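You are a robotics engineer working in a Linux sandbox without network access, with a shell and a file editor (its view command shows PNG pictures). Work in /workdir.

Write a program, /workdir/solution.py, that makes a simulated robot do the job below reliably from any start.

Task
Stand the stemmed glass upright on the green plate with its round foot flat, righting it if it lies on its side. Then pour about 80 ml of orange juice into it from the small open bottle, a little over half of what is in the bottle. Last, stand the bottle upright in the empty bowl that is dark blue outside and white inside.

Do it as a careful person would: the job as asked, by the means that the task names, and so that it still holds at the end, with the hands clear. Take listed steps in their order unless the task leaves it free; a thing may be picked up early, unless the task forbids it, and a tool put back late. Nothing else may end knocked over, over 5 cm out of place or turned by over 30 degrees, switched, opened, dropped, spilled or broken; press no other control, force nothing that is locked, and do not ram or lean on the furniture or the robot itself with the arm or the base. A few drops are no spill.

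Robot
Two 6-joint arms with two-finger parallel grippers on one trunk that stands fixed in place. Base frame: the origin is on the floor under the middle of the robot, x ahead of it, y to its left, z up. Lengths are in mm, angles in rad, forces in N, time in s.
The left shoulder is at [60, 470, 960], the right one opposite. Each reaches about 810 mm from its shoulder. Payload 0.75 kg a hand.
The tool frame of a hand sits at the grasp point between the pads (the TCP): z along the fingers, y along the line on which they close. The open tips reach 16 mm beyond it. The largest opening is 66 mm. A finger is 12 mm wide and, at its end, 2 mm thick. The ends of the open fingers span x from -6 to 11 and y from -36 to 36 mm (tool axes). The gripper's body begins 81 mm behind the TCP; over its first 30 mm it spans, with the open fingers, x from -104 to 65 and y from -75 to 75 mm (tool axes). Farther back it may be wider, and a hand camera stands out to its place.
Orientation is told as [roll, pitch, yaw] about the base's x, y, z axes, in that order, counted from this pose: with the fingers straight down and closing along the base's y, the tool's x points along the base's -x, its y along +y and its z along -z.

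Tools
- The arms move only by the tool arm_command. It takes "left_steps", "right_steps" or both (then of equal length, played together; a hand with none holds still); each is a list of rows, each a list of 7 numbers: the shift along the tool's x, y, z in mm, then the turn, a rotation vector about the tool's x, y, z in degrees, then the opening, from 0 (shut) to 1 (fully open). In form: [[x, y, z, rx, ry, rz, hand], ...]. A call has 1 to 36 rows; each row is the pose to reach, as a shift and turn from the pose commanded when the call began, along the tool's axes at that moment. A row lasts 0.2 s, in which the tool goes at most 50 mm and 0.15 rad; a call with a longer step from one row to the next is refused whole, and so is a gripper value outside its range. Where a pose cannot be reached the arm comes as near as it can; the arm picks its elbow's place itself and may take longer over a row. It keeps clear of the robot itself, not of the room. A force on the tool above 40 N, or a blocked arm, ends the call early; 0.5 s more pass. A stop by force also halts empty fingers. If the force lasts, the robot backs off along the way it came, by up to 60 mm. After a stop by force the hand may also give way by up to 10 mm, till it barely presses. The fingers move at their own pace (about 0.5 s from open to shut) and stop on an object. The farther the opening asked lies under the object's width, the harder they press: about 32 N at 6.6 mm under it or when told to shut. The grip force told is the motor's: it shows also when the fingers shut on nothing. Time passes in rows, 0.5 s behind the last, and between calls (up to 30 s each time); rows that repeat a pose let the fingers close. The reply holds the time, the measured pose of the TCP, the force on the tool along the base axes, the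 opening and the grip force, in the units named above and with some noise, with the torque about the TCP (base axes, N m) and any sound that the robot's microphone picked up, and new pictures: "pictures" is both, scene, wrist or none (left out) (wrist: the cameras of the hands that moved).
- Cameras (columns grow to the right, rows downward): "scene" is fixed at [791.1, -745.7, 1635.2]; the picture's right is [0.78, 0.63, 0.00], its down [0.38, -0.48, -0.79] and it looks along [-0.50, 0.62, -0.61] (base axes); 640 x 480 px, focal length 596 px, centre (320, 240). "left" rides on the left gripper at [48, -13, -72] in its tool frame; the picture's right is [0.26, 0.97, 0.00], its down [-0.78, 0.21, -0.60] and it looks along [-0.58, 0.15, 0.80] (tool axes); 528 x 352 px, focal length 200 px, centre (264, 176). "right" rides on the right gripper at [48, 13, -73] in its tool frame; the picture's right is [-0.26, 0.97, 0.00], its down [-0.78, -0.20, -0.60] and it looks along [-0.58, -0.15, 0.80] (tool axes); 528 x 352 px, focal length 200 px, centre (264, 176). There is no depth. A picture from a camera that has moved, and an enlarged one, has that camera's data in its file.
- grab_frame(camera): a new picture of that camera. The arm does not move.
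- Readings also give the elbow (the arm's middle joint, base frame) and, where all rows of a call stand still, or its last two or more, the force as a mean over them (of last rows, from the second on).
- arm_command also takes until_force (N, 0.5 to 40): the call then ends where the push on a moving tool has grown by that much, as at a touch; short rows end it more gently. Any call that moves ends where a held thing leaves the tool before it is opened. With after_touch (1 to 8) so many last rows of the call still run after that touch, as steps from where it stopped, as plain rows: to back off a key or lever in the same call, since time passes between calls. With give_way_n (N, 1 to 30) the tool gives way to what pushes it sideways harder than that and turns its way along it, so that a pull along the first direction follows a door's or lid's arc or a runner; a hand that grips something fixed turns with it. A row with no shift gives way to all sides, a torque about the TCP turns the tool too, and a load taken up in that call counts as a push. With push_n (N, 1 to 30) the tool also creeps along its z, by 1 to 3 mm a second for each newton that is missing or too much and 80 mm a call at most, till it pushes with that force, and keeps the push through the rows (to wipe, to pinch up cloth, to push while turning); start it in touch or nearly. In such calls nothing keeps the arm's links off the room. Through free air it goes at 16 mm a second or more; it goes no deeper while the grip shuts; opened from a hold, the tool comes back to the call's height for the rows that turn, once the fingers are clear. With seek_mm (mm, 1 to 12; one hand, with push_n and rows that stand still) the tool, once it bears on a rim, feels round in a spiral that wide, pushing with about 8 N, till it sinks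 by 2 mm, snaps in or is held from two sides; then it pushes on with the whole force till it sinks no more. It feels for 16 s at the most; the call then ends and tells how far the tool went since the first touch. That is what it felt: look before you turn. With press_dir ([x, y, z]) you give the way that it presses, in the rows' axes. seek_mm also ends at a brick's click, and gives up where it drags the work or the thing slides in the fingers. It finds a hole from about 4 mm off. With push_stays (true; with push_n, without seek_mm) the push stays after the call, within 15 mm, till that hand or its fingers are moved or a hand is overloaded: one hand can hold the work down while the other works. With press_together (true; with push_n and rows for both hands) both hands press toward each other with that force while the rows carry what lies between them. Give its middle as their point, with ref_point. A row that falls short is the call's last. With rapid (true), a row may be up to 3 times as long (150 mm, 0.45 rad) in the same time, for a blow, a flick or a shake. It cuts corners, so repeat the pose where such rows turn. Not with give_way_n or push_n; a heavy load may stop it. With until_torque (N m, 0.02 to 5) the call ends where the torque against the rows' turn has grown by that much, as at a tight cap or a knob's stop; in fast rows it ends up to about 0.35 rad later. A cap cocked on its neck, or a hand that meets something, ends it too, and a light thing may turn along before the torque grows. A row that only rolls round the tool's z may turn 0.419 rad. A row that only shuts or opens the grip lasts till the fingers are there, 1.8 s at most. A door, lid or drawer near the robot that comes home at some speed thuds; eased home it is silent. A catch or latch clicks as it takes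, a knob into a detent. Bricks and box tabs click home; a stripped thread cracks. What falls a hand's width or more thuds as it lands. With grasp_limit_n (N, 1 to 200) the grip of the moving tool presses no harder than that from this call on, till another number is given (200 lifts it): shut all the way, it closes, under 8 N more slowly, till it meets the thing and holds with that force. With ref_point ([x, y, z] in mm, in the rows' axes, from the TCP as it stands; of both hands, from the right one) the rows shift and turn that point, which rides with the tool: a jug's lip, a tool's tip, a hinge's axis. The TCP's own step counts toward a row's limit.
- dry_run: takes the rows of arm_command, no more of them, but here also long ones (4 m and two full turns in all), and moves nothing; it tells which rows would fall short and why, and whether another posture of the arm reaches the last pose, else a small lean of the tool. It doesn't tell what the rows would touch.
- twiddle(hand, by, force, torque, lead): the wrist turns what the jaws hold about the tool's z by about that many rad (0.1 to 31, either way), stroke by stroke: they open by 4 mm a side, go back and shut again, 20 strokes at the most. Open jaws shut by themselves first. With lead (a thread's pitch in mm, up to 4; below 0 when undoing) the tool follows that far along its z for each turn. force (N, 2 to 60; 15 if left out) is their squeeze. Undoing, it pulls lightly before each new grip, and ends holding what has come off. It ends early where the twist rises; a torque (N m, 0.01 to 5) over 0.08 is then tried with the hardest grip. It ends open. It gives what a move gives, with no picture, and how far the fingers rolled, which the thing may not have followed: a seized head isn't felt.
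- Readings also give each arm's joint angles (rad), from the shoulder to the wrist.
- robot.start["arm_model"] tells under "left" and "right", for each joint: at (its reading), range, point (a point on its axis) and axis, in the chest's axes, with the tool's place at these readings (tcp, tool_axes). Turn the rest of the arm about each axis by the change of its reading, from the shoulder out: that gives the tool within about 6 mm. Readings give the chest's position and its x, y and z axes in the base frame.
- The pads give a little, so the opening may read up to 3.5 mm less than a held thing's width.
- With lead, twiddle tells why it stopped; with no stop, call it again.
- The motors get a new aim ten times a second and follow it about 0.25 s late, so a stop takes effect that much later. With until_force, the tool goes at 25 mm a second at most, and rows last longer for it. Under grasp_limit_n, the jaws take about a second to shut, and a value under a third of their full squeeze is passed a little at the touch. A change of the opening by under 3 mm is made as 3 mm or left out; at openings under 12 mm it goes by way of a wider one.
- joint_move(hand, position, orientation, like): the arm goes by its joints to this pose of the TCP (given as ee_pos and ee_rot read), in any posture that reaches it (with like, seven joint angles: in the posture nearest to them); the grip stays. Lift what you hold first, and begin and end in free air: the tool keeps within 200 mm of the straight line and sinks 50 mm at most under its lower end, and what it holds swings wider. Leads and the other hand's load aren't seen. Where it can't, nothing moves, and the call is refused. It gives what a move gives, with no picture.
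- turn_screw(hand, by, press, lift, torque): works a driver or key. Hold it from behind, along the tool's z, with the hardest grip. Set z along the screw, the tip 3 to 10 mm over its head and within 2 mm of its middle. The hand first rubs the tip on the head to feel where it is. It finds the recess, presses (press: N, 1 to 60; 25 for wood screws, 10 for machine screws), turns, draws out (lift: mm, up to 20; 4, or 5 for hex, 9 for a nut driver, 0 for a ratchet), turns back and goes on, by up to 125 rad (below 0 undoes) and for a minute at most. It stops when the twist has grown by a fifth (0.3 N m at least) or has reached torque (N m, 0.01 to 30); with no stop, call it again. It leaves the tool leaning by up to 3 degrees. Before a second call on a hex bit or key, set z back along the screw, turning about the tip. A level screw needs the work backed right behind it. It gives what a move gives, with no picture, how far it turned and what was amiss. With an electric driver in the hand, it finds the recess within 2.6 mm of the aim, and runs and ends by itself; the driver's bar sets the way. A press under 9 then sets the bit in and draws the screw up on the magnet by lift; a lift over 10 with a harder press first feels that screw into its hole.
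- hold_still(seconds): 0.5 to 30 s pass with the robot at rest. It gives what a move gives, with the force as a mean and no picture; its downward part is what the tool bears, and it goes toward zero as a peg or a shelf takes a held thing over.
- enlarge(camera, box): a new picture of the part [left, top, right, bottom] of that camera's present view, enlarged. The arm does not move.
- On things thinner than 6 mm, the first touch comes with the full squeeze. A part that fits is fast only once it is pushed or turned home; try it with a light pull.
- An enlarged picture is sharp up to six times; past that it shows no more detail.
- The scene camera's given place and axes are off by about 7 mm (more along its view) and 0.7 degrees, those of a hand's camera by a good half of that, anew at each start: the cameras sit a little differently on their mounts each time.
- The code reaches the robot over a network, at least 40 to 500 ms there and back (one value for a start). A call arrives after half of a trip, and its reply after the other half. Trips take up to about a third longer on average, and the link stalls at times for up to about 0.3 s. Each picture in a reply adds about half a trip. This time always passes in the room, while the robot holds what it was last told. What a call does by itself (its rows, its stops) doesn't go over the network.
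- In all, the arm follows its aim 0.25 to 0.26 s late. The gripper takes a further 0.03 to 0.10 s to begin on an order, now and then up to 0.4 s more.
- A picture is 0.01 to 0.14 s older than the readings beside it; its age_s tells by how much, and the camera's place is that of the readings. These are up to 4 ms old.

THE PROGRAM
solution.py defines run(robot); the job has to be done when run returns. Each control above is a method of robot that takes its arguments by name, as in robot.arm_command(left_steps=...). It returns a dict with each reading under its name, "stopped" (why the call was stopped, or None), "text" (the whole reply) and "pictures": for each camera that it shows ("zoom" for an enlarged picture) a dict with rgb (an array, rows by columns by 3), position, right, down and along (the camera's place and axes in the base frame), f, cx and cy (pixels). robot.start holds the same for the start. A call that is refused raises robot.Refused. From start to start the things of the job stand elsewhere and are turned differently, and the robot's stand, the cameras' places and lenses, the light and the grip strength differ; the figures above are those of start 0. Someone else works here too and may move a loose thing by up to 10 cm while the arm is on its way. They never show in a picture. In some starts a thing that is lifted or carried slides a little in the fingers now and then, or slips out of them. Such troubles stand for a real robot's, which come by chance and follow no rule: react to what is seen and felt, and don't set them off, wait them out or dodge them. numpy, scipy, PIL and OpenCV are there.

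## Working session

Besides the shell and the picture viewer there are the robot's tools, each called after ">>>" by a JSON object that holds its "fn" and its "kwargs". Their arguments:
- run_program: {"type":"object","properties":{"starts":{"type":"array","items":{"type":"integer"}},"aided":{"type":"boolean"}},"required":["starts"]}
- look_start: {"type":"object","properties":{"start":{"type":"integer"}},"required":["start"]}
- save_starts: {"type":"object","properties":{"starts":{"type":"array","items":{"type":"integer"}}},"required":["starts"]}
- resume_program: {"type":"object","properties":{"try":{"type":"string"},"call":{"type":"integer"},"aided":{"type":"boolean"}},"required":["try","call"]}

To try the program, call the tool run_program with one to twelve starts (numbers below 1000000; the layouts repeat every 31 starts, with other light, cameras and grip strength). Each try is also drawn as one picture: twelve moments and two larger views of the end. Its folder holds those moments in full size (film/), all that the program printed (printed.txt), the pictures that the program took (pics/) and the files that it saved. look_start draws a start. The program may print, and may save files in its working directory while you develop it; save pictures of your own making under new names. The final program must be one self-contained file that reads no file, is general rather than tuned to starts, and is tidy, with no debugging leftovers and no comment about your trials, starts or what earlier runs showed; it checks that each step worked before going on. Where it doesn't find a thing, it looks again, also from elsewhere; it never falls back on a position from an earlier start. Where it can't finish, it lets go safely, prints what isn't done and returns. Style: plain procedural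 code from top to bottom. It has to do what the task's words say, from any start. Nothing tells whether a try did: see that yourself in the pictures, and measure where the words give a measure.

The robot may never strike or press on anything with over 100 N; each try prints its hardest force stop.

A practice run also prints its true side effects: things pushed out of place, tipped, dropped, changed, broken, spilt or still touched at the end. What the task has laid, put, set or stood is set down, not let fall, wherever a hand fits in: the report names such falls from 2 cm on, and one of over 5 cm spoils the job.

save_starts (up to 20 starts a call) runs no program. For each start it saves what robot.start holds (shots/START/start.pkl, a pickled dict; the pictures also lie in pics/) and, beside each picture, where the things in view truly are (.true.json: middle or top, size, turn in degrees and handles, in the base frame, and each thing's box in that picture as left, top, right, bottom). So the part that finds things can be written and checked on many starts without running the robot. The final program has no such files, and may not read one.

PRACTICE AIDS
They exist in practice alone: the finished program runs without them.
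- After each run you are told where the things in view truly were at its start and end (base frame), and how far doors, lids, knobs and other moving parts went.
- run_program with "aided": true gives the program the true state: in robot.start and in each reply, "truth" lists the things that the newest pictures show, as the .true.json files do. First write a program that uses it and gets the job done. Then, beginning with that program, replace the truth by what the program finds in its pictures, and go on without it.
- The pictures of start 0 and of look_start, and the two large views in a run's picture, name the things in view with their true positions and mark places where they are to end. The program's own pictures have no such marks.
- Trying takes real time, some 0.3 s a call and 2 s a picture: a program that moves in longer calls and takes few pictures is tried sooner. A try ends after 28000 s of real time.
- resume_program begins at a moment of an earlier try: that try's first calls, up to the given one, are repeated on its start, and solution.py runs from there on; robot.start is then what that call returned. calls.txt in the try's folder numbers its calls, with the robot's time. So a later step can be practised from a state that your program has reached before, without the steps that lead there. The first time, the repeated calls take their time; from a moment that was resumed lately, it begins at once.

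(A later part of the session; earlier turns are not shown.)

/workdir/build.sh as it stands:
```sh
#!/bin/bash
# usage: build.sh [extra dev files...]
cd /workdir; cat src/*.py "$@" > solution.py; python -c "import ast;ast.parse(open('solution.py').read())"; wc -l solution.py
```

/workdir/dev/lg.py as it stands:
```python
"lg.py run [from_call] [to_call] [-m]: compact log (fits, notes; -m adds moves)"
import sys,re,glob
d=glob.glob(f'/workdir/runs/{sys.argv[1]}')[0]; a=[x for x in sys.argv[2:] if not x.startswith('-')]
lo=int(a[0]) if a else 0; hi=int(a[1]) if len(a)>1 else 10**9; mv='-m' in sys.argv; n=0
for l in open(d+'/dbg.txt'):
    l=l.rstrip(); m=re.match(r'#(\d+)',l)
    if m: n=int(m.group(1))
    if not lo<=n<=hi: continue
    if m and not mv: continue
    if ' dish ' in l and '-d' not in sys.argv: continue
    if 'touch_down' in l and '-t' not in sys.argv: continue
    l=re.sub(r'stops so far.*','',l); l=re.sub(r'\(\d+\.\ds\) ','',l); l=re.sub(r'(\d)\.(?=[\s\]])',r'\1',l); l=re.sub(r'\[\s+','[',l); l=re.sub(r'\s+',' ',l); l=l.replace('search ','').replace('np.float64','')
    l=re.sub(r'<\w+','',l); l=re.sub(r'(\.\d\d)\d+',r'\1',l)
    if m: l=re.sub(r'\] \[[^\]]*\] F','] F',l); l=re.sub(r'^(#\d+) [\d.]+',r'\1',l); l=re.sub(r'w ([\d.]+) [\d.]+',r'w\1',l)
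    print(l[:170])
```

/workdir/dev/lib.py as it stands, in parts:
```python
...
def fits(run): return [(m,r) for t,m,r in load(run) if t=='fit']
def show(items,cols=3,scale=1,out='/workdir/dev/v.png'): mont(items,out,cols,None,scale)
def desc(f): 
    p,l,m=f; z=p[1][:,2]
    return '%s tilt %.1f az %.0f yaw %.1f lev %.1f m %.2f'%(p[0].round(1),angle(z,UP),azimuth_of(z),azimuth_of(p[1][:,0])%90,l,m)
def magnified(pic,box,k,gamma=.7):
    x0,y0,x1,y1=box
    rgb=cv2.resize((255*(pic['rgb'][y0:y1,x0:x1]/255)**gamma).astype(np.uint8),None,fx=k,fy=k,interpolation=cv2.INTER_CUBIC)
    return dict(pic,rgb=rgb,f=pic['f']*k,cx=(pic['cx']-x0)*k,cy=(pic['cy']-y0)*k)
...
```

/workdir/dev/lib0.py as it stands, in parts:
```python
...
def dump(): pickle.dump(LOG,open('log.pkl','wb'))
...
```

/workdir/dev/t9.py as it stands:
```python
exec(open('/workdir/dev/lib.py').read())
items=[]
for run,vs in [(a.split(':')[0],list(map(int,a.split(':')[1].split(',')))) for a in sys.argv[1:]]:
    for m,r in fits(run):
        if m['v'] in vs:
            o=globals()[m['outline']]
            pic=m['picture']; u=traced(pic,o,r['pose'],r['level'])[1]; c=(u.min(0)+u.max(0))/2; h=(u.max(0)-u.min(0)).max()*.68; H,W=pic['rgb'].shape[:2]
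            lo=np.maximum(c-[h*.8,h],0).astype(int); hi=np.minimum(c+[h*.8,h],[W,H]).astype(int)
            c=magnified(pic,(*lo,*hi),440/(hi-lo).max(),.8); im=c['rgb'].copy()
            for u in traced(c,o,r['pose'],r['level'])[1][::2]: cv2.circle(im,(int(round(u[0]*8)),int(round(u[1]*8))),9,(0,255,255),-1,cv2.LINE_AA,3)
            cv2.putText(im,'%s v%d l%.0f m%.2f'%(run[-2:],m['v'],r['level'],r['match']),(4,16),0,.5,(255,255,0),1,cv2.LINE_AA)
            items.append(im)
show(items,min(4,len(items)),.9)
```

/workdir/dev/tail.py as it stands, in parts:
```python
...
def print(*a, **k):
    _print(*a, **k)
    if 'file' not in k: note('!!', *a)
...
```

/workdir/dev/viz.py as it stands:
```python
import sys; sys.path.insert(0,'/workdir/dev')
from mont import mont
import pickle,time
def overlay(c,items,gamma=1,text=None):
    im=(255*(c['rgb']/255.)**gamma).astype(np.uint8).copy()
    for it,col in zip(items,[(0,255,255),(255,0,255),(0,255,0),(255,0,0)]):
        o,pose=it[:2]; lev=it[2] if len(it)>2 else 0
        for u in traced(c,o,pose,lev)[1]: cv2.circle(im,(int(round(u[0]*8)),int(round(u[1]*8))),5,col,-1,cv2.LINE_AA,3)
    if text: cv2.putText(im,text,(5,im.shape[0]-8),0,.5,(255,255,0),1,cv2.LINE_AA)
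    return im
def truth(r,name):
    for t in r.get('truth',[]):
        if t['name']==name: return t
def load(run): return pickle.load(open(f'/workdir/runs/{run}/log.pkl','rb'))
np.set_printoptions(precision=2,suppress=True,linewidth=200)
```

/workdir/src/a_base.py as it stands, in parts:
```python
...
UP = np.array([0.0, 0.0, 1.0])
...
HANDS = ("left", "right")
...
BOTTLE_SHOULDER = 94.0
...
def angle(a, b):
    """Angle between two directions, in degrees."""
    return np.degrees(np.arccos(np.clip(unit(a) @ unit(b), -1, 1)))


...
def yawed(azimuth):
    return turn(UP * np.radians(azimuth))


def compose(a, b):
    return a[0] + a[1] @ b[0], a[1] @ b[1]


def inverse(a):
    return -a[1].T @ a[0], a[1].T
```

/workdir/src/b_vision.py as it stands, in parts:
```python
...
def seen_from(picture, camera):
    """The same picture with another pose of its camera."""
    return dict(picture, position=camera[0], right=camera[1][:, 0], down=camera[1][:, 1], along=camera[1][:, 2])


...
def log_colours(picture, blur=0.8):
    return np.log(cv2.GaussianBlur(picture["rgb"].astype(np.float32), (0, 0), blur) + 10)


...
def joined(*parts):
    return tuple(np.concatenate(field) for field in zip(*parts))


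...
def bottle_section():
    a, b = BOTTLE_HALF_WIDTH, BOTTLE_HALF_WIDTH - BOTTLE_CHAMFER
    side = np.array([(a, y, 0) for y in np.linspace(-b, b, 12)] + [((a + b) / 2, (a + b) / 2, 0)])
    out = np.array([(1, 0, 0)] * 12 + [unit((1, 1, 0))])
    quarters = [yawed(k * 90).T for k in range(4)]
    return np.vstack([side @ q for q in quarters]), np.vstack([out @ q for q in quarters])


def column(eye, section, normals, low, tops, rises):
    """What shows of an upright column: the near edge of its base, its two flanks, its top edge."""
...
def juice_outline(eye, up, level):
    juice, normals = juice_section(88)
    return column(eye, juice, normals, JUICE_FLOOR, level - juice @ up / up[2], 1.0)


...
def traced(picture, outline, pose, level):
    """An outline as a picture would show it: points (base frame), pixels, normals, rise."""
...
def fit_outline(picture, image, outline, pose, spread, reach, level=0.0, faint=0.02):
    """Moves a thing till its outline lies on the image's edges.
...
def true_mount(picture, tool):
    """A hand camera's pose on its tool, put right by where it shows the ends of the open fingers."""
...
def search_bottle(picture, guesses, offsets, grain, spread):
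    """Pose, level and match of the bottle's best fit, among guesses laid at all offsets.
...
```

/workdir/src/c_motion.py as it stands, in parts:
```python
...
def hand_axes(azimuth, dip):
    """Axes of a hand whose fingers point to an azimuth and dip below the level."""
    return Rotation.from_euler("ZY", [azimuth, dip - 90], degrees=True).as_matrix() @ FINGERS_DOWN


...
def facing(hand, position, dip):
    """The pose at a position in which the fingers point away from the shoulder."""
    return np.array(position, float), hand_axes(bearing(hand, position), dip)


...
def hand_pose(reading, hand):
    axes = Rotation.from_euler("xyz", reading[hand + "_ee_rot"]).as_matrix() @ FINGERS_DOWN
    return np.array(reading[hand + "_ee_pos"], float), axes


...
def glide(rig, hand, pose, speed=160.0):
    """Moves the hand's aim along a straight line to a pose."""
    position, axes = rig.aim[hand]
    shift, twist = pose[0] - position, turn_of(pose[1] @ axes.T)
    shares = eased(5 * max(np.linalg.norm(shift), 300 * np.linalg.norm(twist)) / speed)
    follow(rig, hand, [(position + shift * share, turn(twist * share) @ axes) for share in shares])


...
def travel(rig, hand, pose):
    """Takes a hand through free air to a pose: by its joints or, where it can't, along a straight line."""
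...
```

```bash
cd /workdir && cat > dev/t23.py <<'E'
exec(open('/workdir/dev/lib.py').read())
import os
np.set_printoptions(precision=0,suppress=True,linewidth=200)
for d in sorted(glob.glob('/workdir/runs/026_*')):
    run=os.path.basename(d)
    L=load(run); last=None; out=[]; on=False
    for t,m,r in L:
        if t=='fit' or t=='start': continue
        if 'right_ee_pos' in r: last=r
        if t.startswith('take<take_bottle') and not on and m['_name']=='enlarge' and m['camera']=='right': on=True
        b=[x for x in r.get('truth') or [] if x['name']=='juice bottle']
        if on and b and m['_name']=='enlarge' and t[:4] in('meas','note','take','set_'):
            out.append('%s:%s'%(t[0],b[0].get('tilt')))
            if t.startswith('note'): F=last['right_gripper_force']
            if t.startswith('take') and m['camera']=='left': break
    print(run[4:], 'F',F,' '.join(out[:22]))
E
python dev/t23.py;  python dev/lg.py 026_start7 | grep "steer bottle\|measure\|POURED\|TIPPED" | head -20; python dev/lg.py 026_start16 | grep "steer bottle\|measure\|POURED\|TIPPED" | head -20
```

```text
start0 F 30.6 t:3 t:3 s:3 s:3 n:3 m:1 m:1 m:1 m:2 m:2 n:2 t:3
start10 F 31.2 t:4 t:4 t:4 s:4 s:2 n:8 m:5 m:5 m:4 m:7 m:7 m:10 n:10 t:17
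start12 F 26.9 t:5 t:5 s:5 s:5 n:1 m:2 m:1 m:1 m:7 m:7 n:7 t:18
start14 F 31.5 t:7 t:7 s:7 s:7 n:4 m:1 m:2 m:2 m:2 m:2 n:2 t:7
start16 F 30.9 t:1 t:1 s:1 s:1 n:5 m:6 m:7 m:10 m:14 n:14 t:21
start17 F 32.2 t:1 t:1 s:1 s:2 n:5 m:4 m:4 m:4 m:3 m:4 n:4 t:1
start18 F 32.0 t:5 t:5 s:5 s:5 n:4 m:1 m:2 m:2 m:2 m:2 n:2 t:5
start5 F 32.0 
start6 F 22.4 t:3 t:3 s:3 s:4 n:2 m:1 m:2 m:2 m:2 m:2 n:2 t:4
start7 F 21.6 t:7 t:7 s:7 s:7 n:5 m:8 m:6 m:6 m:6 m:6 n:6 t:6
start8 F 32.0 t:2 t:3 s:3 s:2 n:5 m:2 m:3 m:5 m:5 m:5 n:5 t:10
start9 F 31.8 t:4 t:4 s:4 s:4 n:6 m:5 m:5 m:5 m:5 m:5 n:5 t:4
 v34 steer bottle [337.7 -171 1088.5] tilt 5.0 az 22 yaw 52.2 level 83.1 m 0.59 off [3 -47 -17]
 v36 steer bottle [323.5 -96.5 1081.9] tilt 7.3 az 178 yaw 55.0 level 83.1 m 0.56 off [-3 -31 -17]
 v38 steer bottle [325.3 -116.8 1078 ] tilt 2.9 az -1 yaw 51.5 level 83.1 m 0.53 off [2 -38 -19]
 v40 steer bottle [317.2 -105.9 1079.1] tilt 2.7 az 174 yaw 52.7 level 83.1 m 0.54 off [-4 -34 -17]
 v41 measure_juice bottle [317.7 -97.8 1082.8] tilt 1.8 az 173 yaw 53.2 level 80.2 m 0.57 off [-2 -26 -13]
 POURED 0.0 level 80.2 full 80.2 tcp in thing [-0.4 0 21.3] dip 1.3
 TIPPED v43 read 70.4 true 69 mouth-glass [43.7 42.1 101.5]
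 v44 measure_juice bottle [322.4 -96.6 1063.7] tilt 3.0 az 34 yaw 52.7 level 81.3 m 0.50 off [1 -27 -16]
 POURED 0.0 level 81.3 full 80.2 tcp in thing [-0.4 0 21.3] dip 1.3
 TIPPED v46 read 80.1 true 79 mouth-glass [42.7 38.8 85.1]
 v47 measure_juice bottle [324.5 -80.9 1074 ] tilt 3.2 az 23 yaw 53.1 level 61.7 m 0.51 off [4 -11 -9]
 POURED 35.6 level 61.7 full 80.2 tcp in thing [-0.4 0 21.3] dip 1.3
 TIPPED v49 read 85.2 true 84 mouth-glass [41.7 36.7 77.4]
 v50 measure_juice bottle [326.1 -66.9 1079.8] tilt 3.8 az 22 yaw 55.3 level 42.1 m 0.60 off [6 3 -2]
 POURED 73.3 level 42.1 full 80.2 tcp in thing [-0.4 0 21.3] dip 1.3
 TIPPED v52 read 86.2 true 85 mouth-glass [41.9 36.6 75.3]
 v53 measure_juice bottle [325.3 -61.3 1084 ] tilt 6.5 az 14 yaw 57.5 level 36.8 m 0.56 off [8 9 2]
 POURED 83.3 level 36.8 full 80.2 tcp in thing [-0.4 0 21.3] dip 1.3
 v66 steer bottle [494.8 119.1 1009.7] tilt 10.8 az -31 yaw 57.7 level 36.8 m 0.86 off [16 -1 2]
 v68 steer bottle [532.4 111.2 980.6] tilt 4.1 az 135 yaw 51.3 level 36.8 m 0.85 off [15 1 1]
 v34 steer bottle [307 -204.6 1115.7] tilt 1.5 az 85 yaw 49.5 level 74.4 m 0.73 off [-3 -14 -4]
 v36 steer bottle [300.6 -166.4 1074.2] tilt 1.0 az 175 yaw 46.0 level 74.4 m 0.66 off [-4 -2 -4]
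 v38 steer bottle [299.3 -179.7 1073.6] tilt 0.5 az 114 yaw 41.7 level 74.4 m 0.68 off [-4 -3 -4]
 v39 measure_juice bottle [299.3 -170.2 1078.4] tilt 1.0 az 21 yaw 43.6 level 71.4 m 0.74 off [-3 6 0]
 POURED 0.0 level 71.4 full 71.4 tcp in thing [0 0 25.8] dip 1.3
 TIPPED v41 read 73.9 true 76 mouth-glass [8 24.3 78.8]
 v42 measure_juice bottle [299.2 -168.1 1079.4] tilt 1.1 az 0 yaw 44.4 level 64.0 m 0.73 off [-3 7 0]
 POURED 14.3 level 64.0 full 71.4 tcp in thing [0 0 25.8] dip 1.3
 TIPPED v44 read 80.9 true 83 mouth-glass [5.7 24.3 68.2]
 v45 measure_juice bottle [301.4 -170.3 1078.2] tilt 0.9 az 173 yaw 44.9 level 42.5 m 0.66 off [-2 8 1]
 POURED 55.4 level 42.5 full 71.4 tcp in thing [0 0 25.8] dip 1.3
 TIPPED v47 read 84.7 true 87 mouth-glass [1.9 26.3 60 ]
 v48 measure_juice bottle [302.9 -170.9 1077.2] tilt 3.3 az 173 yaw 43.2 level 30.9 m 0.61 off [-2 9 2]
 POURED 77.7 level 30.9 full 71.4 tcp in thing [0 0 25.8] dip 1.3
```

```bash
cd /workdir && cat > dev/t24.py <<'E'
exec(open('/workdir/dev/lib.py').read())
import os
np.set_printoptions(precision=1,suppress=True,linewidth=200)
data=[]
for d in sorted(glob.glob('/workdir/runs/02[236]_*')):
    run=os.path.basename(d)
    L=load(run); st=L[0][2]; mount=true_mount(st['pictures']['right'],hand_pose(st,'right')); last=st; lev=None
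    for t,m,r in L[1:]:
        if t=='fit':
            if r and m['outline'].startswith('bottle'): lev=r['level']
            continue
        if 'right_ee_pos' in r: last=r
        if t.startswith('note_slide') and m['_name']=='enlarge':
            tool=hand_pose(last,'right'); b=[x for x in r.get('truth') or [] if x['name']=='juice bottle']
            data.append(dict(run=run,who=t,tool=tool,pic=seen_from(r['pictures']['zoom'],compose(tool,mount)),level=lev,truth=b[0] if b else None))
pickle.dump(data,open('/workdir/dev/own.pkl','wb')); print(len(data),[(d['run'][1:],round(d['level'])) for d in data], data[0]['pic']['rgb'].shape,data[0]['pic']['f'])
E
python dev/t24.py; grep -h FINAL runs/026*/dbg.txt | cut -c1-70; for s in 0 6 7 8 9 10 12 14 16 17 18; do python dev/lg.py 026_start$s | grep "seek_bottle\|pick_bottle\|hand_over\|measure_juice" | head -4 | sed 's/.*level \([0-9.]*\) m \([0-9.]*\).*/\1(\2)/' | tr '\n' ' '; echo $s; done
```

```text
48 [('22_start11', 71), ('22_start11', 71), ('22_start11', 47), ('22_start11', 34), ('22_start2', 71), ('22_start2', 59), ('22_start2', 53), ('22_start25', 49), ('22_start25', 29), ('22_start25', 38), ('22_start25', 38), ('22_start25', 38), ('22_start4', 70), ('22_start4', 69), ('22_start4', 41), ('23_start13', 67), ('23_start2', 73), ('23_start25', 72), ('23_start3', 72), ('26_start0', 76), ('26_start0', 27), ('26_start10', 74), ('26_start10', 28), ('26_start12', 69), ('26_start12', 29), ('26_start12', 29), ('26_start14', 74), ('26_start14', 28), ('26_start16', 74), ('26_start16', 31), ('26_start16', 31), ('26_start16', 31), ('26_start16', 31), ('26_start16', 31), ('26_start17', 75), ('26_start17', 28), ('26_start18', 70), ('26_start18', 28), ('26_start6', 76), ('26_start6', 26), ('26_start7', 83), ('26_start7', 37), ('26_start7',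 37), ('26_start8', 71), ('26_start8', 28), ('26_start8', 28), ('26_start9', 69), ('26_start9', 25)] (352, 528, 3) 200.5
   FINAL level 28.9 -> 80.9 ml (own 84.9) m 0.46 [494.0, 142.0, 972.0]
   FINAL level 18.0 -> 100.7 ml (own 82.0) m 0.09 [-23.0, 430.0, 24.0]
   FINAL level 31.0 -> 76.3 ml (own 80.6) m 0.46 [568.0, 61.0, 972.0] 
   FINAL level 20.5 -> 96.3 ml (own 82.7) m 0.31 [444.0, 139.0, 975.0]
   FINAL level 20.4 -> 97.9 ml (own 77.7) m 0.25 [311.0, 82.0, 1073.0]
   FINAL level 28.0 -> 82.0 ml (own 82.1) m 0.45 [485.0, 70.0, 972.0] 
   FINAL level 28.4 -> 81.7 ml (own 81.7) m 0.46 [534.0, 145.0, 972.0]
   FINAL level 20.6 -> 96.2 ml (own 85.0) m 0.38 [518.0, 72.0, 972.0] 
   FINAL level 37.7 -> 81.7 ml (own 83.3) m 0.40 [513.0, 107.0, 972.0]
   FINAL level 30.4 -> 77.0 ml (own 81.5) m 0.46 [515.0, 108.0, 972.0]
   FINAL level 27.4 -> 81.8 ml (own 85.8) m 0.55 [484.0, 79.0, 972.0] 
68.9(0.69) 70.3(0.81) 75.7(0.97) 71.0(0.85) 0
70.4(0.67) 73.6(0.61) 76.5(0.98) 70.7(0.76) 6
70.8(0.65) 81.8(0.79) 83.1(0.88) 80.2(0.57) 7
69.3(0.77) 71.3(0.82) 70.9(1.06) 70.5(0.79) 8
69.2(0.73) 71.4(0.59) 69.1(1.11) 69.9(0.72) 9
70.1(0.74) 70.5(0.72) 74.2(1.12) 70.5(0.73) 10
71.2(0.67) 71.4(0.79) 69.0(1.07) 70.7(0.80) 12
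93.5(0.45) 82.6(0.19) 79.7(0.21) 78.2(0.20) 14
70.1(0.78) 69.7(0.74) 74.4(1.01) 71.4(0.74) 16
70.6(0.82) 56.0(0.69) 74.7(1.16) 70.7(0.73) 17
69.4(0.71) 71.0(0.65) 70.2(1.03) 70.9(0.77) 18
```

```bash
cd /workdir && python - <<'E'
exec(open('/workdir/dev/lib.py').read())
D=pickle.load(open('dev/own.pkl','rb'))
items=[]
for i in (19,20,40,41,21,22):
    im=D[i]['pic']['rgb'][20:352,110:400]
    items.append(cv2.resize((255*(im/255)**.8).astype(np.uint8),None,fx=1.8,fy=1.8,interpolation=cv2.INTER_CUBIC))
show(items,3,1)
E
```

```text
(no output)
```

View /workdir/dev/v.png

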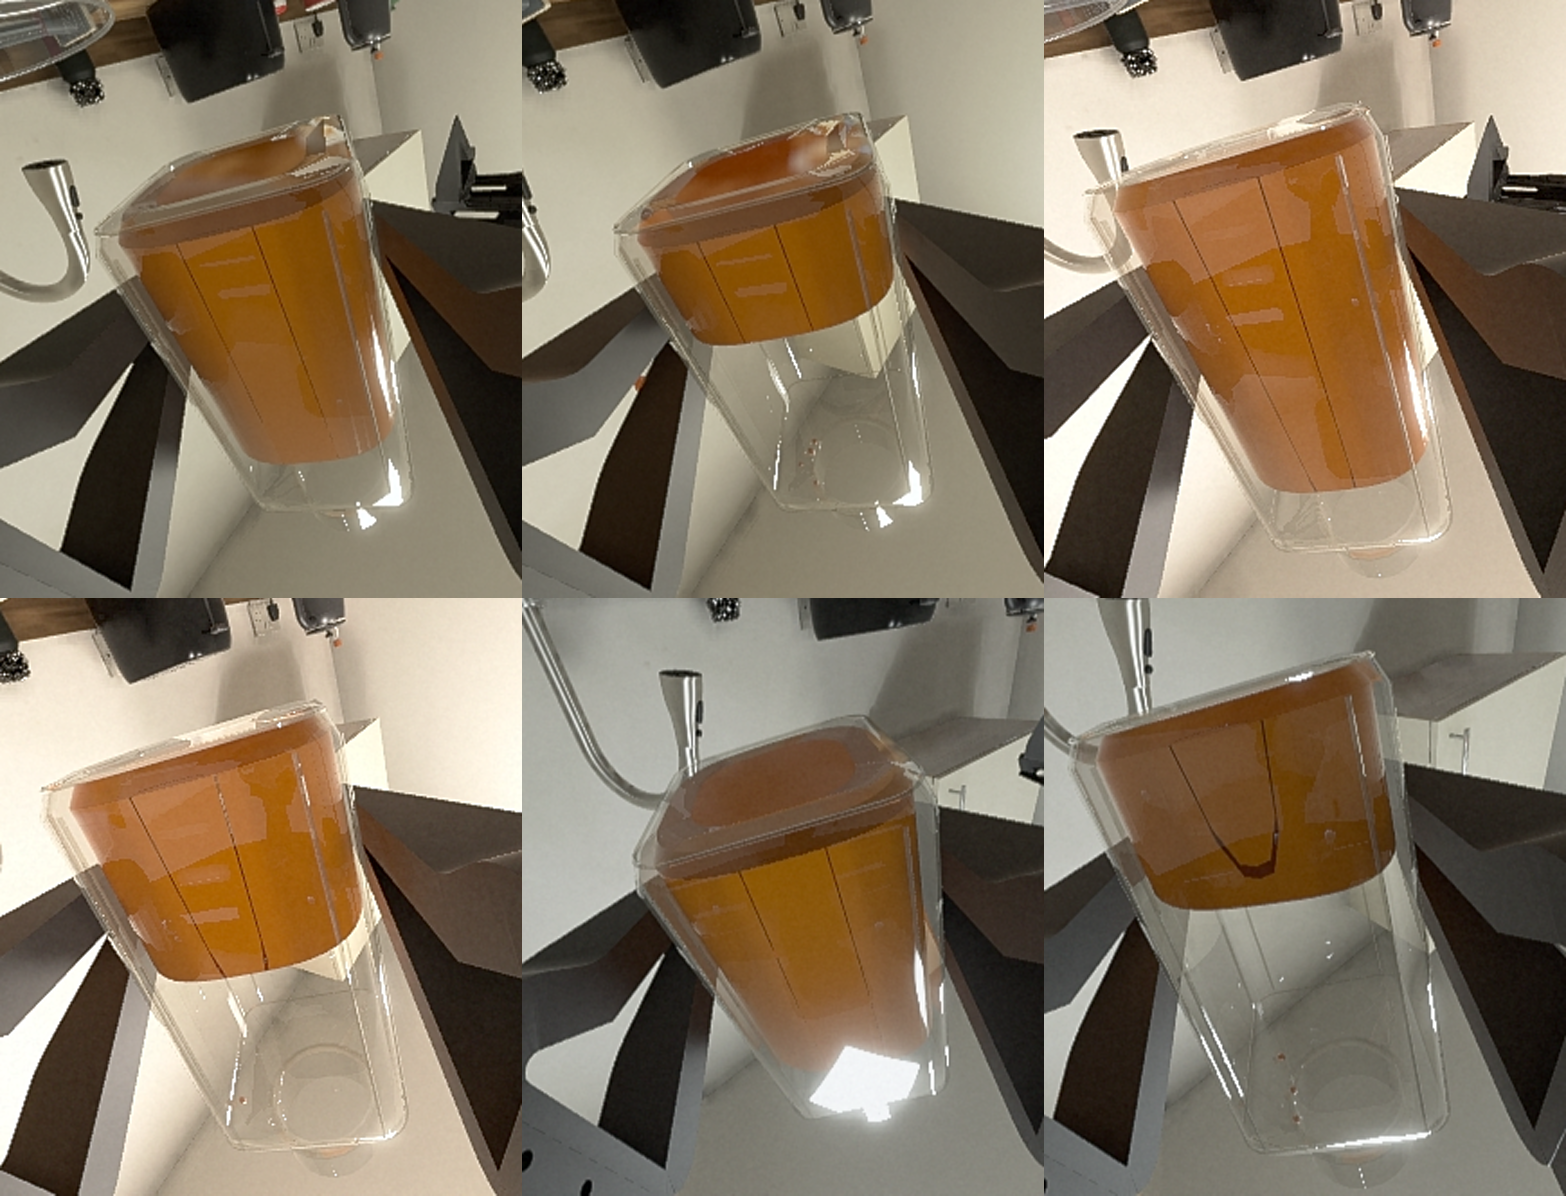

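```bash
cd /workdir && cat > dev/t25.py <<'E'
exec(open('/workdir/dev/lib.py').read())
np.set_printoptions(precision=1,suppress=True,linewidth=200)
D=pickle.load(open('/workdir/dev/own.pkl','rb'))
def gripped(grip,deep,dip):
    axes=hand_axes(0,dip).T
    return np.array([0,0,deep])-axes[:,2]*grip,axes
def outline_near(eye,up,level):
    wall,normals=bottle_section()
    return joined(column(eye,wall,normals,1.0,np.full(len(wall),BOTTLE_SHOULDER),0.0),juice_outline(eye,up,level))
def params(tool,pose):
    h=compose(inverse(tool),pose); t=-h[0]@h[1]
    return np.array([t[2],-t[0],angle(h[1][:,2],UP)-90,t[1]])
def fit(d,mode):
    pic,tool=d['pic'],d['tool']
    guesses=[(compose(tool,gripped(32,0,dip)),l) for dip in range(-12,31,6) for l in (d['level']-10,d['level']-5,d['level'],d['level']+5)]
    offs=np.array([(x,0,z) for x in range(-18,19,2) for z in range(-14,15,2)])@tool[1].T
    p,l,m=search_bottle(pic,guesses,offs,2,(10,1,10,1,8,1,8))
    if mode: p,l,m=fit_outline(pic,log_colours(pic),outline_near,p,(10,1,10,1,8,1,8),3,l,0.03)
    return p,l,m
if __name__=='__main__':
  items=[]
  for i,d in enumerate(D):
    t0=time.time(); a=fit(d,0); b=fit(d,1)
    print(i,d['run'][1:],'lev %.0f'%d['level'],'T',d['truth'] and d['truth'].get('tilt'),'|',params(d['tool'],a[0]),'%.1f %.2f'%a[1:],'|',params(d['tool'],b[0]),'%.1f %.2f'%b[1:])
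    if i in (19,20,40,41,21,22):
        c=magnified(d['pic'],(110,20,400,352),1.8,.8); im=c['rgb'].copy()
        for f,col in ((a,(0,255,255)),(b,(255,0,255))):
            for u in traced(c,outline_near,f[0],f[1])[1]: cv2.circle(im,(int(u[0]),int(u[1])),2,col,-1)
        items.append(im)
  show(items,3,.85)
E
python dev/t25.py
```

```text
0 22_start11 lev 71 T 3 | [31.  -2.3 -3.6  0.9] 76.9 0.93 | [29.  -1.9 -2.1  1. ] 73.7 0.50
1 22_start11 lev 71 T 2 | [31.1 -2.3 -3.8  0.9] 77.5 0.91 | [29.  -2.1 -2.   0.8] 73.4 0.52
2 22_start11 lev 47 T 2 | [ 20.9  -2.8 -10.2   0.9] 46.0 0.89 | [15.4 -2.  -5.6  1. ] 38.3 0.54
3 22_start11 lev 34 T 1 | [ 19.8  -2.5 -10.5   0.8] 27.6 0.90 | [14.8 -1.9 -5.7  0.8] 22.5 0.57
4 22_start2 lev 71 T 11 | [ 23.2  -5.2 -11.4  -0.1] 71.4 0.55 | [21.3 -5.5 -9.9  0.1] 71.9 0.56
5 22_start2 lev 59 T 7 | [ 24.   -5.2 -12.3  -0.2] 39.1 0.82 | [21.4 -5.5 -9.9 -0. ] 39.6 0.53
6 22_start2 lev 53 T 5 | [ 23.7  -5.2 -12.   -0.1] 38.7 0.77 | [21.4 -5.6 -9.8 -0.1] 35.8 0.57
7 22_start25 lev 49 T 9 | [ 42.5 -15.9  27.7  -0.4] 52.6 0.54 | [ 44.4 -16.   27.4  -0.3] 54.1 0.29
8 22_start25 lev 29 T 3 | [ 9.1 -9.8 10.1 -1.7] 23.5 0.78 | [ 10.1 -10.   10.4  -1.8] 24.0 0.52
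9 22_start25 lev 38 T 4 | [48.  -8.8 10.4 -1. ] 42.5 0.81 | [49.6 -8.5 11.8 -1.6] 44.4 0.40
10 22_start25 lev 38 T 10 | [51.5 -6.5  4.5 -0.3] 46.2 0.78 | [52.3 -8.3  5.4 -1.1] 46.0 0.41
11 22_start25 lev 38 T 11 | [52.8 -4.2  6.2  0.5] 49.5 0.73 | [52.6 -6.6  9.2 -0. ] 48.1 0.38
12 22_start4 lev 70 T 5 | [31.4 -2.1 -3.5  0.9] 77.3 0.83 | [29.1 -2.3 -1.   0.9] 71.4 0.63
13 22_start4 lev 69 T 3 | [31.  -2.1 -3.3  0.9] 74.9 0.91 | [29.2 -2.4 -0.9  0.9] 69.5 0.60
14 22_start4 lev 41 T 3 | [31.1 -2.5 -2.7  0.8] 42.6 0.98 | [29.1 -2.4 -0.8  0.8] 40.3 0.67
15 23_start13 lev 67 T 8 | [40.1 -2.2 -5.1 -0.2] 71.0 0.84 | [39.3 -1.5 -5.   0.2] 71.7 0.52
16 23_start2 lev 73 T 5 | [34.6  0.8 -7.7  0.5] 76.4 0.64 | [28.9  1.2 -1.2  0.5] 74.7 0.41
17 23_start25 lev 72 T 5 | [32.7 -3.3 -2.2 -1.2] 71.8 0.96 | [31.5 -2.4 -1.4 -1. ] 72.7 0.51
18 23_start3 lev 72 T 1 | [32.9 -3.4 -2.   0.8] 73.4 1.09 | [32.2 -4.  -1.2  0.9] 70.6 0.59
19 26_start0 lev 76 T 3 | [36.4 -2.5 -0.3  1.6] 79.7 0.95 | [34.1 -2.2  2.2  1.8] 74.9 0.55
20 26_start0 lev 27 T 2 | [13.4 -1.5 -9.4  1.7] 7.5 1.15 | [ 14.4  -1.2 -10.9   1.6] 7.9 0.68
21 26_start10 lev 74 T 8 | [ 31.6  -8.2 -10.9   0.1] 61.9 0.75 | [28.7 -9.3 -8.  -0.6] 65.7 0.34
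22 26_start10 lev 28 T 10 | [35.9 -8.  14.4  0.8] 28.2 0.85 | [36.5 -9.4 13.3  0.2] 28.2 0.55
23 26_start12 lev 69 T 1 | [39.7 -2.9  3.9 -0.1] 68.5 1.05 | [40.7 -2.8  1.9  0. ] 71.4 0.63
24 26_start12 lev 29 T 7 | [42.5 -3.  12.3 -0. ] 28.8 1.02 | [43.4 -1.9  9.7  0.3] 29.7 0.66
25 26_start12 lev 29 T 19 | [53.1  2.   9.9  1.1] 29.5 0.80 | [51.8 -0.9 13.8  0.5] 27.7 0.58
26 26_start14 lev 74 T 4 | [35.8 -4.1 -1.   0.2] 77.3 0.81 | [33.3 -4.1  2.   0.1] 71.8 0.57
27 26_start14 lev 28 T 2 | [30.2 -5.7  8.4 -0.1] 24.7 1.05 | [33.1 -4.   2.3  0.1] 27.8 0.61
28 26_start16 lev 74 T 5 | [37.5 -4.2  2.2  0.8] 78.6 0.98 | [35.7 -4.1  5.   0.6] 73.9 0.55
29 26_start16 lev 31 T 14 | [36.4 -5.9 17.1  0.4] 31.4 1.01 | [37.1 -4.9 15.5  0.8] 32.6 0.61
30 26_start16 lev 31 T 35 | [41.  -7.7 30.3  0.9] 31.2 0.99 | [42.  -6.7 27.6  1.4] 32.8 0.59
31 26_start16 lev 31 T 56 | [ 44.9 -10.8  48.9  -0. ] 32.6 0.71 | [ 44.4 -11.7  49.7  -0.1] 29.8 0.42
32 26_start16 lev 31 T 58 | [ 39.7 -18.6  51.1  -1.6] 25.0 0.55 | [ 39.2 -19.7  52.8  -1.8] 24.5 0.27
33 26_start16 lev 31 T 55 | [ 40.7 -21.4  45.2  -0.6] 20.1 0.65 | [ 42.  -22.2  45.5  -1.5] 20.4 0.32
34 26_start17 lev 75 T 5 | [32.9 -4.2 -1.   0.1] 73.5 0.87 | [31.7 -4.4  0.9  0.1] 70.0 0.58
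35 26_start17 lev 28 T 4 | [16.9 -2.  -9.6 -0.1] 11.4 0.96 | [11.9 -3.8 -4.8 -0.2] 5.1 0.67
36 26_start18 lev 70 T 4 | [38.4 -3.6 -5.3  1.2] 75.2 0.96 | [37.  -4.6 -3.3  1.3] 70.3 0.56
37 26_start18 lev 28 T 2 | [37.4 -6.1  2.6  1.2] 27.0 1.03 | [39.3 -4.6 -1.4  1.2] 29.0 0.54
38 26_start6 lev 76 T 2 | [29.2 -4.   2.1 -0.7] 72.3 0.97 | [27.7 -3.1  3.  -0.5] 71.2 0.61
39 26_start6 lev 26 T 2 | [ 16.1  -1.5 -17.1  -0.6] 11.6 1.08 | [ 14.5  -1.3 -15.   -0.3] 10.7 0.65
40 26_start7 lev 83 T 5 | [33.8 -4.2  8.9  0.5] 73.7 1.00 | [33.7 -5.   9.2  0.3] 71.9 0.61
41 26_start7 lev 37 T 6 | [32.6 -5.1 11.7  0.4] 37.0 1.15 | [33.6 -4.9  9.3  0.3] 38.0 0.62
42 26_start7 lev 37 T 16 | [33.4 -4.8 10.6  0.3] 37.3 1.00 | [33.6 -5.2 10.   0.3] 37.3 0.66
43 26_start8 lev 71 T 5 | [31.5 -5.7 -6.7  0.2] 63.5 0.67 | [29.9 -5.6 -5.3  0.5] 71.8 0.57
44 26_start8 lev 28 T 5 | [34.2 -5.8  5.3 -0.3] 30.1 0.97 | [34.9 -6.3  3.8  0. ] 30.3 0.63
45 26_start8 lev 28 T 13 | [26.9 -9.  18.3  0.7] 21.0 0.52 | [33.2 -7.2  6.8  0.4] 28.1 0.58
46 26_start9 lev 69 T 6 | [33.1 -3.2 -5.4 -0.8] 71.3 0.81 | [32.1 -2.5 -4.8 -0.5] 71.4 0.62
47 26_start9 lev 25 T 5 | [ 16.1  -1.1 -12.3  -0.5] 8.2 1.14 | [14.9 -1.7 -9.1 -0.7] 6.8 0.73
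```

View /workdir/dev/v.png

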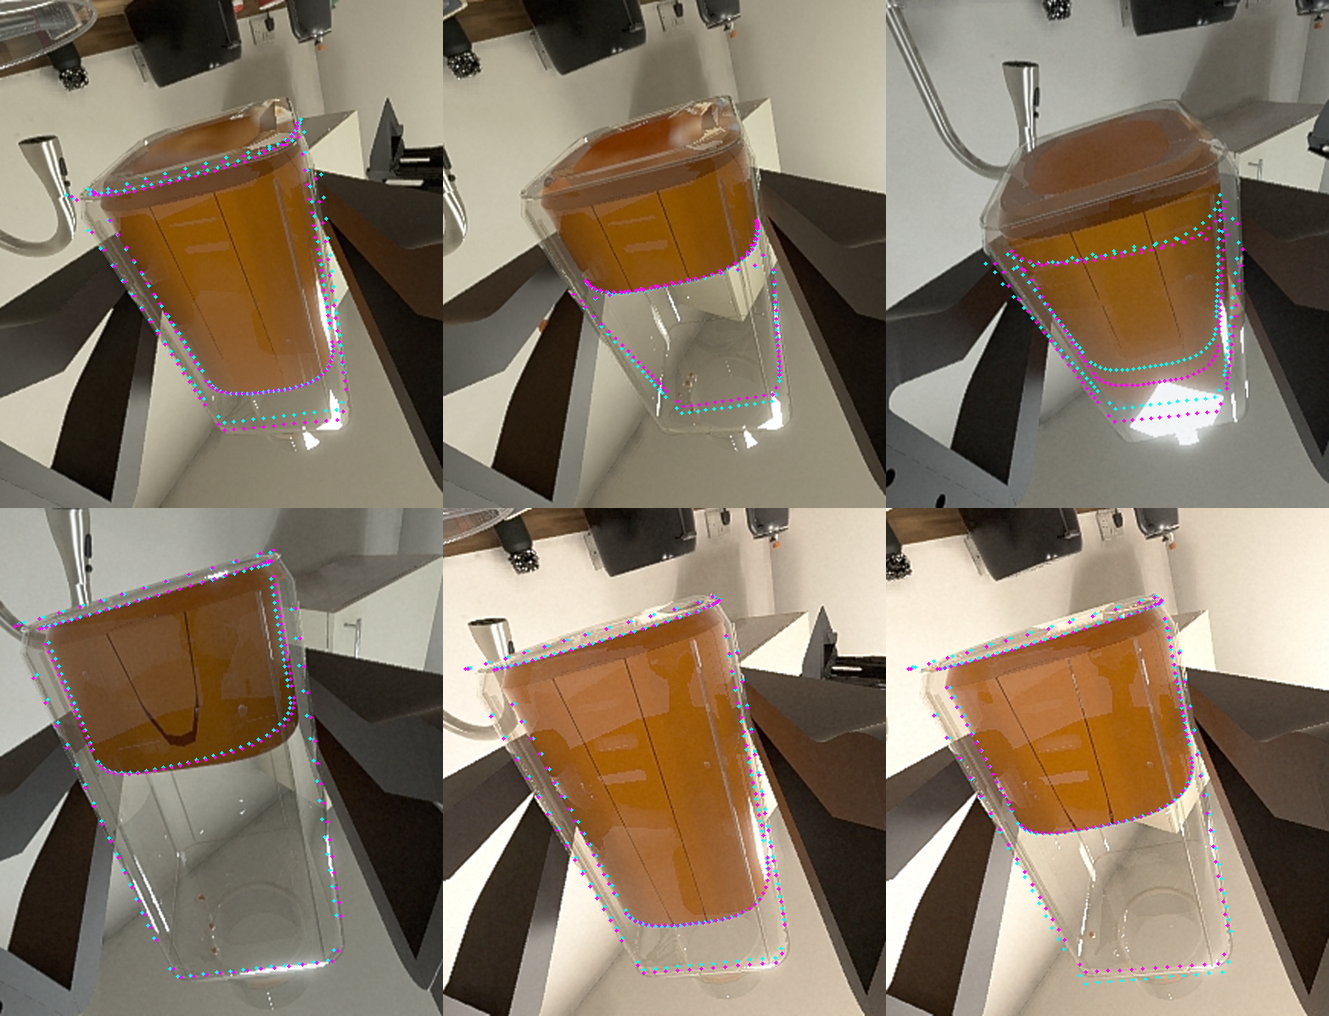

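```bash
cd /workdir && python dev/lg.py 026_start7 | grep "bottle bottle\|hand_over\|take bottle" | head -7 | cut -c1-110; python dev/t9.py 026_start7:22,27,36,41,47,53 026_start16:39,48
```

```text
 v20 seek_bottle bottle [389.6 242.8 905.4] tilt 0.6 az 4 yaw 36.4 level 70.8 m 0.65 off [-29 -2 5]
 v21 pick_bottle bottle [426 248.6 882.9] tilt 5.6 az 174 yaw 37.5 level 81.8 m 0.79 off [1 4 -17]
 v22 take bottle [424.1 241.6 884.8] tilt 6.5 az 157 yaw 31.7 level 81.8 m 0.68 off [-1 -1 -16]
 v23 take bottle [426.7 237.2 881.9] tilt 3.5 az 158 yaw 29.7 level 81.8 m 0.66 off [4 -6 -18]
 v26 hand_over bottle [309.3 117.4 1060 ] tilt 6.8 az -23 yaw 52.6 level 83.1 m 0.88 off [-7 8 1]
 v27 take bottle [310.2 111.2 1066.3] tilt 11.1 az 10 yaw 53.4 level 83.1 m 0.90 off [-1 8 6]
 v28 take bottle [310.8 108.5 1065.2] tilt 11.2 az 13 yaw 52.0 level 83.1 m 0.77 off [-0 6 5]
```

View /workdir/dev/v.png

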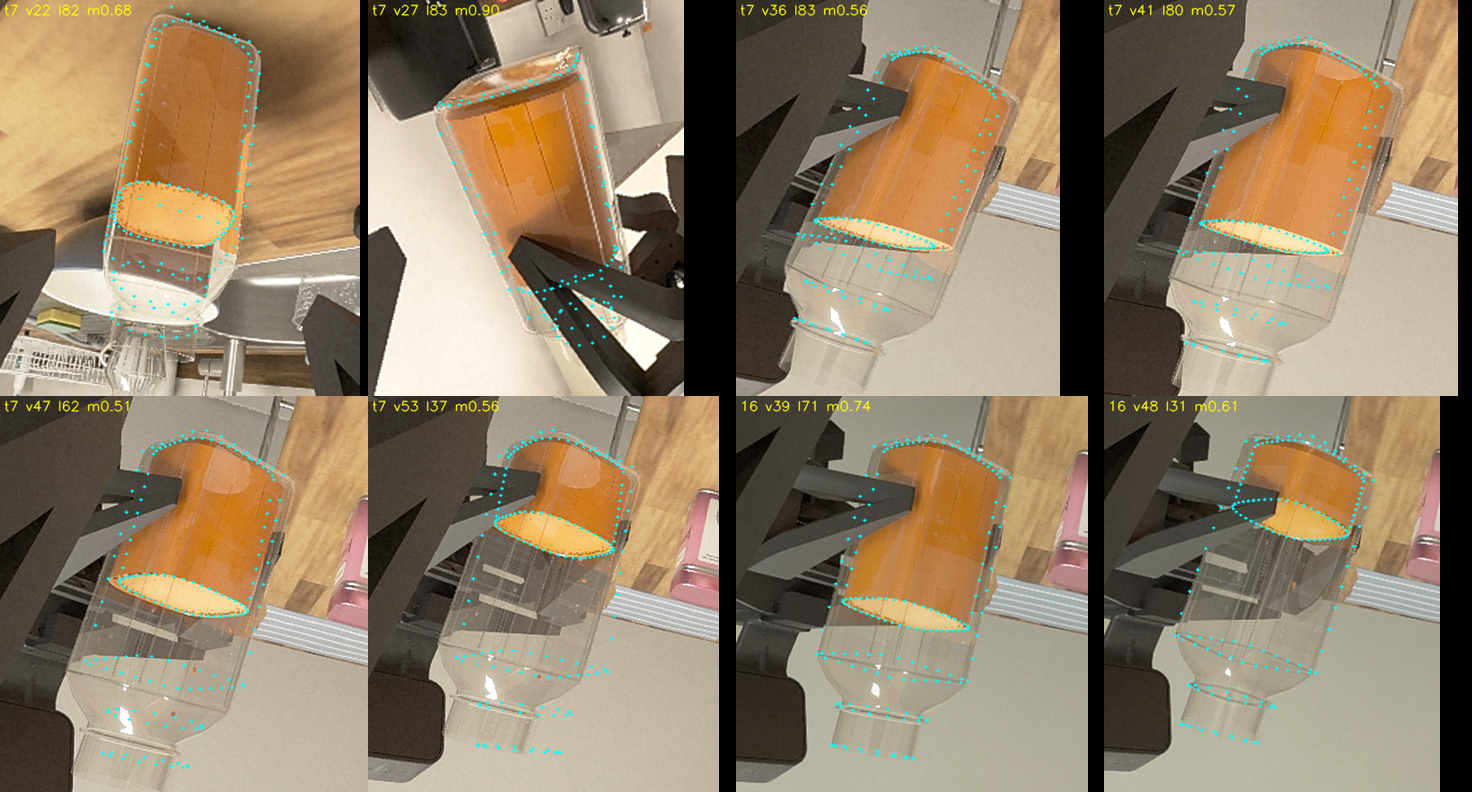

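```bash
cd /workdir && cat > dev/t26.py <<'E'
exec(open('/workdir/dev/lib.py').read())
import os
np.set_printoptions(precision=1,suppress=True,linewidth=200)
data=[]
for d in sorted(glob.glob('/workdir/runs/02[1236]_*')):
    run=os.path.basename(d); poured=False; n=0
    for m,r in fits(run):
        if not r or not m['outline'].startswith('bottle'): continue
        if m['who'].startswith('measure_juice'):
            n+=1
        t=m['truth'].get('juice bottle')
        if t is None or t['centre'][2]<900: continue
        data.append(dict(run=run,v=m['v'],who=m['who'],pic=m['picture'],args=m['args'],fit=r,truth=t,full=n<=1 and not (n==1 and not m['who'].startswith('measure'))))
pickle.dump(data,open('/workdir/dev/bot.pkl','wb'))
import collections; print(len(data),collections.Counter((d['who'],d['full']) for d in data))
for d in data:
    if d['who'].startswith(('pick_bottle','seek_bottle','hand_over')) and d['full'] and abs(d['fit']['level']-70.5)>3.5 and d['fit']['match']>.5:
        g,o,gr,sp=d['args']; t0=time.time()
        l0=g[0][1]
        f=search_bottle(d['pic'],[(p,70.5) for p,l in g if l==l0],o,gr,sp[:6]+(1,))
        print(d['run'][1:],d['v'],d['who'][:11],'was lev %.1f m %.2f'%(d['fit']['level'],d['fit']['match']),d['fit']['pose'][0],'| at 70.5:',desc(f),'%.1fs'%(time.time()-t0))
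E
python dev/t26.py
```

```text
577 Counter({('take<take_bottle', True): 102, ('measure_juice<measure_juice', False): 77, ('take<take_bottle', False): 70, ('steer<pour', False): 64, ('steer<stand_in', False): 62, ('steer<pour', True): 51, ('seek_bottle<pick_bottle', True): 27, ('pick_bottle<serve_juice', True): 23, ('hand_over<serve_juice', True): 23, ('measure_juice<measure_juice', True): 22, ('', False): 20, ('stand_bottle', False): 17, ('note_slide<pour', False): 11, ('note_slide<pour', True): 4, ('seek_bottle<pick_bottle', False): 3, ('pick_bottle<stand_bottle', False): 1})
22_start25 20 seek_bottle was lev 49.3 m 0.70 [539.9 227.6 918.9] | at 70.5: [539.9 228.8 897.4] tilt 0.3 az -170 yaw 2.2 lev 70.1 m 0.70 0.4s
22_start25 21 pick_bottle was lev 62.4 m 0.67 [543.9 219.3 908. ] | at 70.5: [550.4 217.  898.7] tilt 2.7 az 68 yaw 4.9 lev 70.1 m 0.77 0.6s
22_start25 26 hand_over<s was lev 49.3 m 0.91 [ 356.5   87.2 1027.1] | at 70.5: [ 359.4   92.1 1000.4] tilt 7.2 az -95 yaw 51.5 lev 72.3 m 1.11 0.3s
23_start13 26 hand_over<s was lev 66.8 m 0.97 [ 305.1  126.1 1057. ] | at 70.5: [ 309.9  135.3 1059.4] tilt 16.4 az -102 yaw 46.3 lev 69.5 m 0.97 0.3s
23_start25 20 seek_bottle was lev 50.0 m 0.68 [539.7 233.5 914.5] | at 70.5: [540.  227.9 897.9] tilt 0.4 az -171 yaw 2.2 lev 70.1 m 0.70 0.4s
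26_start0 26 hand_over<s was lev 75.7 m 0.97 [ 322.4  110.7 1040.8] | at 70.5: [ 323.5  112.2 1043. ] tilt 4.4 az -109 yaw 49.4 lev 71.4 m 0.99 0.3s
26_start10 26 hand_over<s was lev 74.2 m 1.12 [ 381.5   98.3 1010.2] | at 70.5: [ 379.4   96.6 1010.8] tilt 10.9 az -89 yaw 48.9 lev 71.1 m 1.10 0.3s
26_start14 27 pick_bottle was lev 59.9 m 0.59 [508.5 333.6 915.7] | at 70.5: [510.8 334.6 903. ] tilt 6.5 az -123 yaw 56.9 lev 71.3 m 0.57 0.6s
26_start14 33 hand_over<s was lev 74.1 m 1.15 [ 333.5  105.6 1017.2] | at 70.5: [ 333.1  104.8 1017.9] tilt 3.4 az 27 yaw 50.7 lev 71.9 m 1.11 0.3s
26_start16 26 hand_over<s was lev 74.4 m 1.01 [ 318.7  115.1 1037.5] | at 70.5: [ 316.5  113.3 1039.7] tilt 0.5 az -81 yaw 51.1 lev 71.9 m 1.02 0.3s
26_start17 23 pick_bottle was lev 56.0 m 0.69 [351.2 244.8 908.3] | at 70.5: [350.6 246.5 896.1] tilt 1.6 az -86 yaw 50.7 lev 70.0 m 0.69 0.6s
26_start17 28 hand_over<s was lev 74.7 m 1.16 [ 320.8  110.4 1042.2] | at 70.5: [ 320.4  110.  1043.1] tilt 5.0 az -98 yaw 52.4 lev 72.2 m 1.19 0.3s
26_start6 26 hand_over<s was lev 76.5 m 0.98 [ 318.8  115.7 1035.1] | at 70.5: [ 320.9  118.1 1037.7] tilt 5.6 az -43 yaw 53.9 lev 71.2 m 1.00 0.3s
26_start7 21 pick_bottle was lev 81.8 m 0.79 [426.  248.6 882.9] | at 70.5: [419.7 256.  895. ] tilt 5.1 az -114 yaw 38.2 lev 70.8 m 0.74 0.6s
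26_start7 26 hand_over<s was lev 83.1 m 0.88 [ 309.3  117.4 1060. ] | at 70.5: [ 310.4  116.3 1069.2] tilt 6.2 az -38 yaw 50.7 lev 71.7 m 0.89 0.3s
```

```bash
cd /workdir && ls shots | tr '\n' ' '; grep -l -i "spill" runs/*/*.txt 2>/dev/null | head; python dev/lg.py 026_start0 -m | grep -n "note_slide\|withdraw l\|watch l\|pour r\|rest l" | cut -c1-80
cat > dev/tail_test.py <<'E'
def run(robot):
    rig = SimpleNamespace(robot=robot, reading=robot.start, aim={}, opening={'left':1.0,'right':0.0}, mount={}, trim={}, unrest=0.0, holder=None)
    for hand in HANDS: rig.aim[hand] = hand_pose(robot.start, hand)
    travel(rig, 'right', facing('right', (400, 20, 1180), 2))
    for k in range(2): glide(rig, 'right', (rig.aim['right'][0], rig.aim['right'][1] @ yawed(70)), 120)
    robot.hold_still(seconds=12)
E
./build.sh dev/tail_test.py
```

```text
0 1 10 11 12 13 14 16 17 18 19 2 20 21 22 23 24 25 26 27 28 29 3 30 31 32 33 34 35 36 37 38 4 5 6 7 8 9 1:#2 watch l at [314.4 87.1 1136.8] err [-0.7 3.3 -8.2] F [-8 12 -8] w65.9 q4,5 
32:#50 rest l at [232.7 296 1167.2] err [2.7 -4 -2.8] F [6 -8 9] w65.9 q4,5 0.00
59:#84 withdraw l at [330.4 98.8 1124.1] err [0.3 -1.1 -14.3] F [-3 6 -10] w65.9
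61:#86 rest l at [231.7 297.3 1167 ] err [1.7 -2.7 -3 ] F [5 -7 11] w65.9 q4,5 -
62:#87 pour r at [335.6 -95.7 1143.8] err [2.9 6.2 -16.2] F [8 12 -3] w48.2 q4,5
63:#88 watch l at [343.3 151.8 1178.8] err [-0.6 0.9 -6.2] F [-13 9 -14] w65.9 q
80:#114 pour r at [323.4 -67.5 1108.6] err [3.7 4.6 -19.2] F [9 14 -6] w48.0 q4,
90:#126 pour r at [323.7 -67.6 1110.7] err [4 4.5 -17.1] F [10 12 -4] w47.8 q4,5
99:#137 pour r at [323.9 -68.1 1111.2] err [4.2 4 -16.6] F [8 13 -4] w47.7 q4,5 
108:#148 pour r at [323.2 -67.5 1111.9] err [3.5 4.6 -15.9] F [8 14 -4] w47.7 q4
111:#151 rest l at [232.1 297.7 1167 ] err [2.1 -2.3 -3 ] F [7 -4 12] w65.9 q4,5
112:#152 pour r at [323.5 -67.1 1164.5] err [3.8 5 -23.3] F [1 3 -11] w47.7 q4,5
142:#196 withdraw l at [491.1 144 986.3] err [-1.4 2.3 -15.6] F [-9 8 -5] w65.9 
144:#198 rest l at [233.7 297.4 1167.2] err [3.7 -2.6 -2.8] F [7 -6 10] w65.9 q4
1233 solution.py
```

>>> {"fn": "resume_program", "kwargs": {"try": "026_start0", "call": 86}}

```text
start 0: the program ran to its end; ended at 145 s after 4 calls; force stops 0; side effects: bottle tipped; spilled 12 ml or g; bottle is still touched; something was spilt; picture: runs/027_start0/film.png
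truly, at the start (base frame, mm): coupe glass middle [467.0, -332.0, 948.0], turned -160.0 degrees; side plate middle [456.0, -103.0, 910.0], turned 75.0 degrees; juice bottle middle [449.0, 324.0, 964.0], turned 115.0 degrees; cereal bowl middle [493.0, 145.0, 934.0], turned -136.0 degrees; lid middle [480.0, -480.0, 1007.0], turned -90.0 degrees; tea tin middle [480.0, -480.0, 956.0], turned -90.0 degrees; bottle cap middle [570.0, 290.0, 908.0], turned -90.0 degrees
truly, at the end (base frame, mm): coupe glass middle [457.0, -103.0, 983.0], turned -155.0 degrees; side plate middle [456.0, -103.0, 910.0], turned 75.0 degrees; juice bottle middle [422.0, 5.0, 1127.0], turned 50.0 degrees; cereal bowl middle [493.0, 145.0, 934.0], turned -136.0 degrees; spray rocker middle [797.0, 16.0, 1151.0], turned to 0.0 degrees (shut 12.0, open 0.0); bottle cap middle [570.0, 290.0, 908.0], turned -90.0 degrees; pause button middle [806.0, 10.0, 1177.0], slid to -0.0 (shut 3.0, open 0.0); spray head middle [813.0, 4.0, 1139.0], slid to -0.0 (shut 0.0, open 150.0)
truly, parts that move: top drawer slides from 0 (shut) to 475 (open) mm: 0 at the start, 0 to 0 on the way, 0 at the end; toaster browning dial turns from 0 (shut) to 250 (open) degrees: 100 at the start, 100 to 100 on the way, 100 at the end; spray rocker turns from 12 (shut) to 0 (open) degrees: 0 at the start, 0 to 0 on the way, 0 at the end; pause button slides from 3 (shut) to 0 (open) mm: -0 at the start, -0 to -0 on the way, -0 at the end; spray head slides from 0 (shut) to 150 (open) mm: -0 at the start, -0 to -0 on the way, -0 at the end
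```

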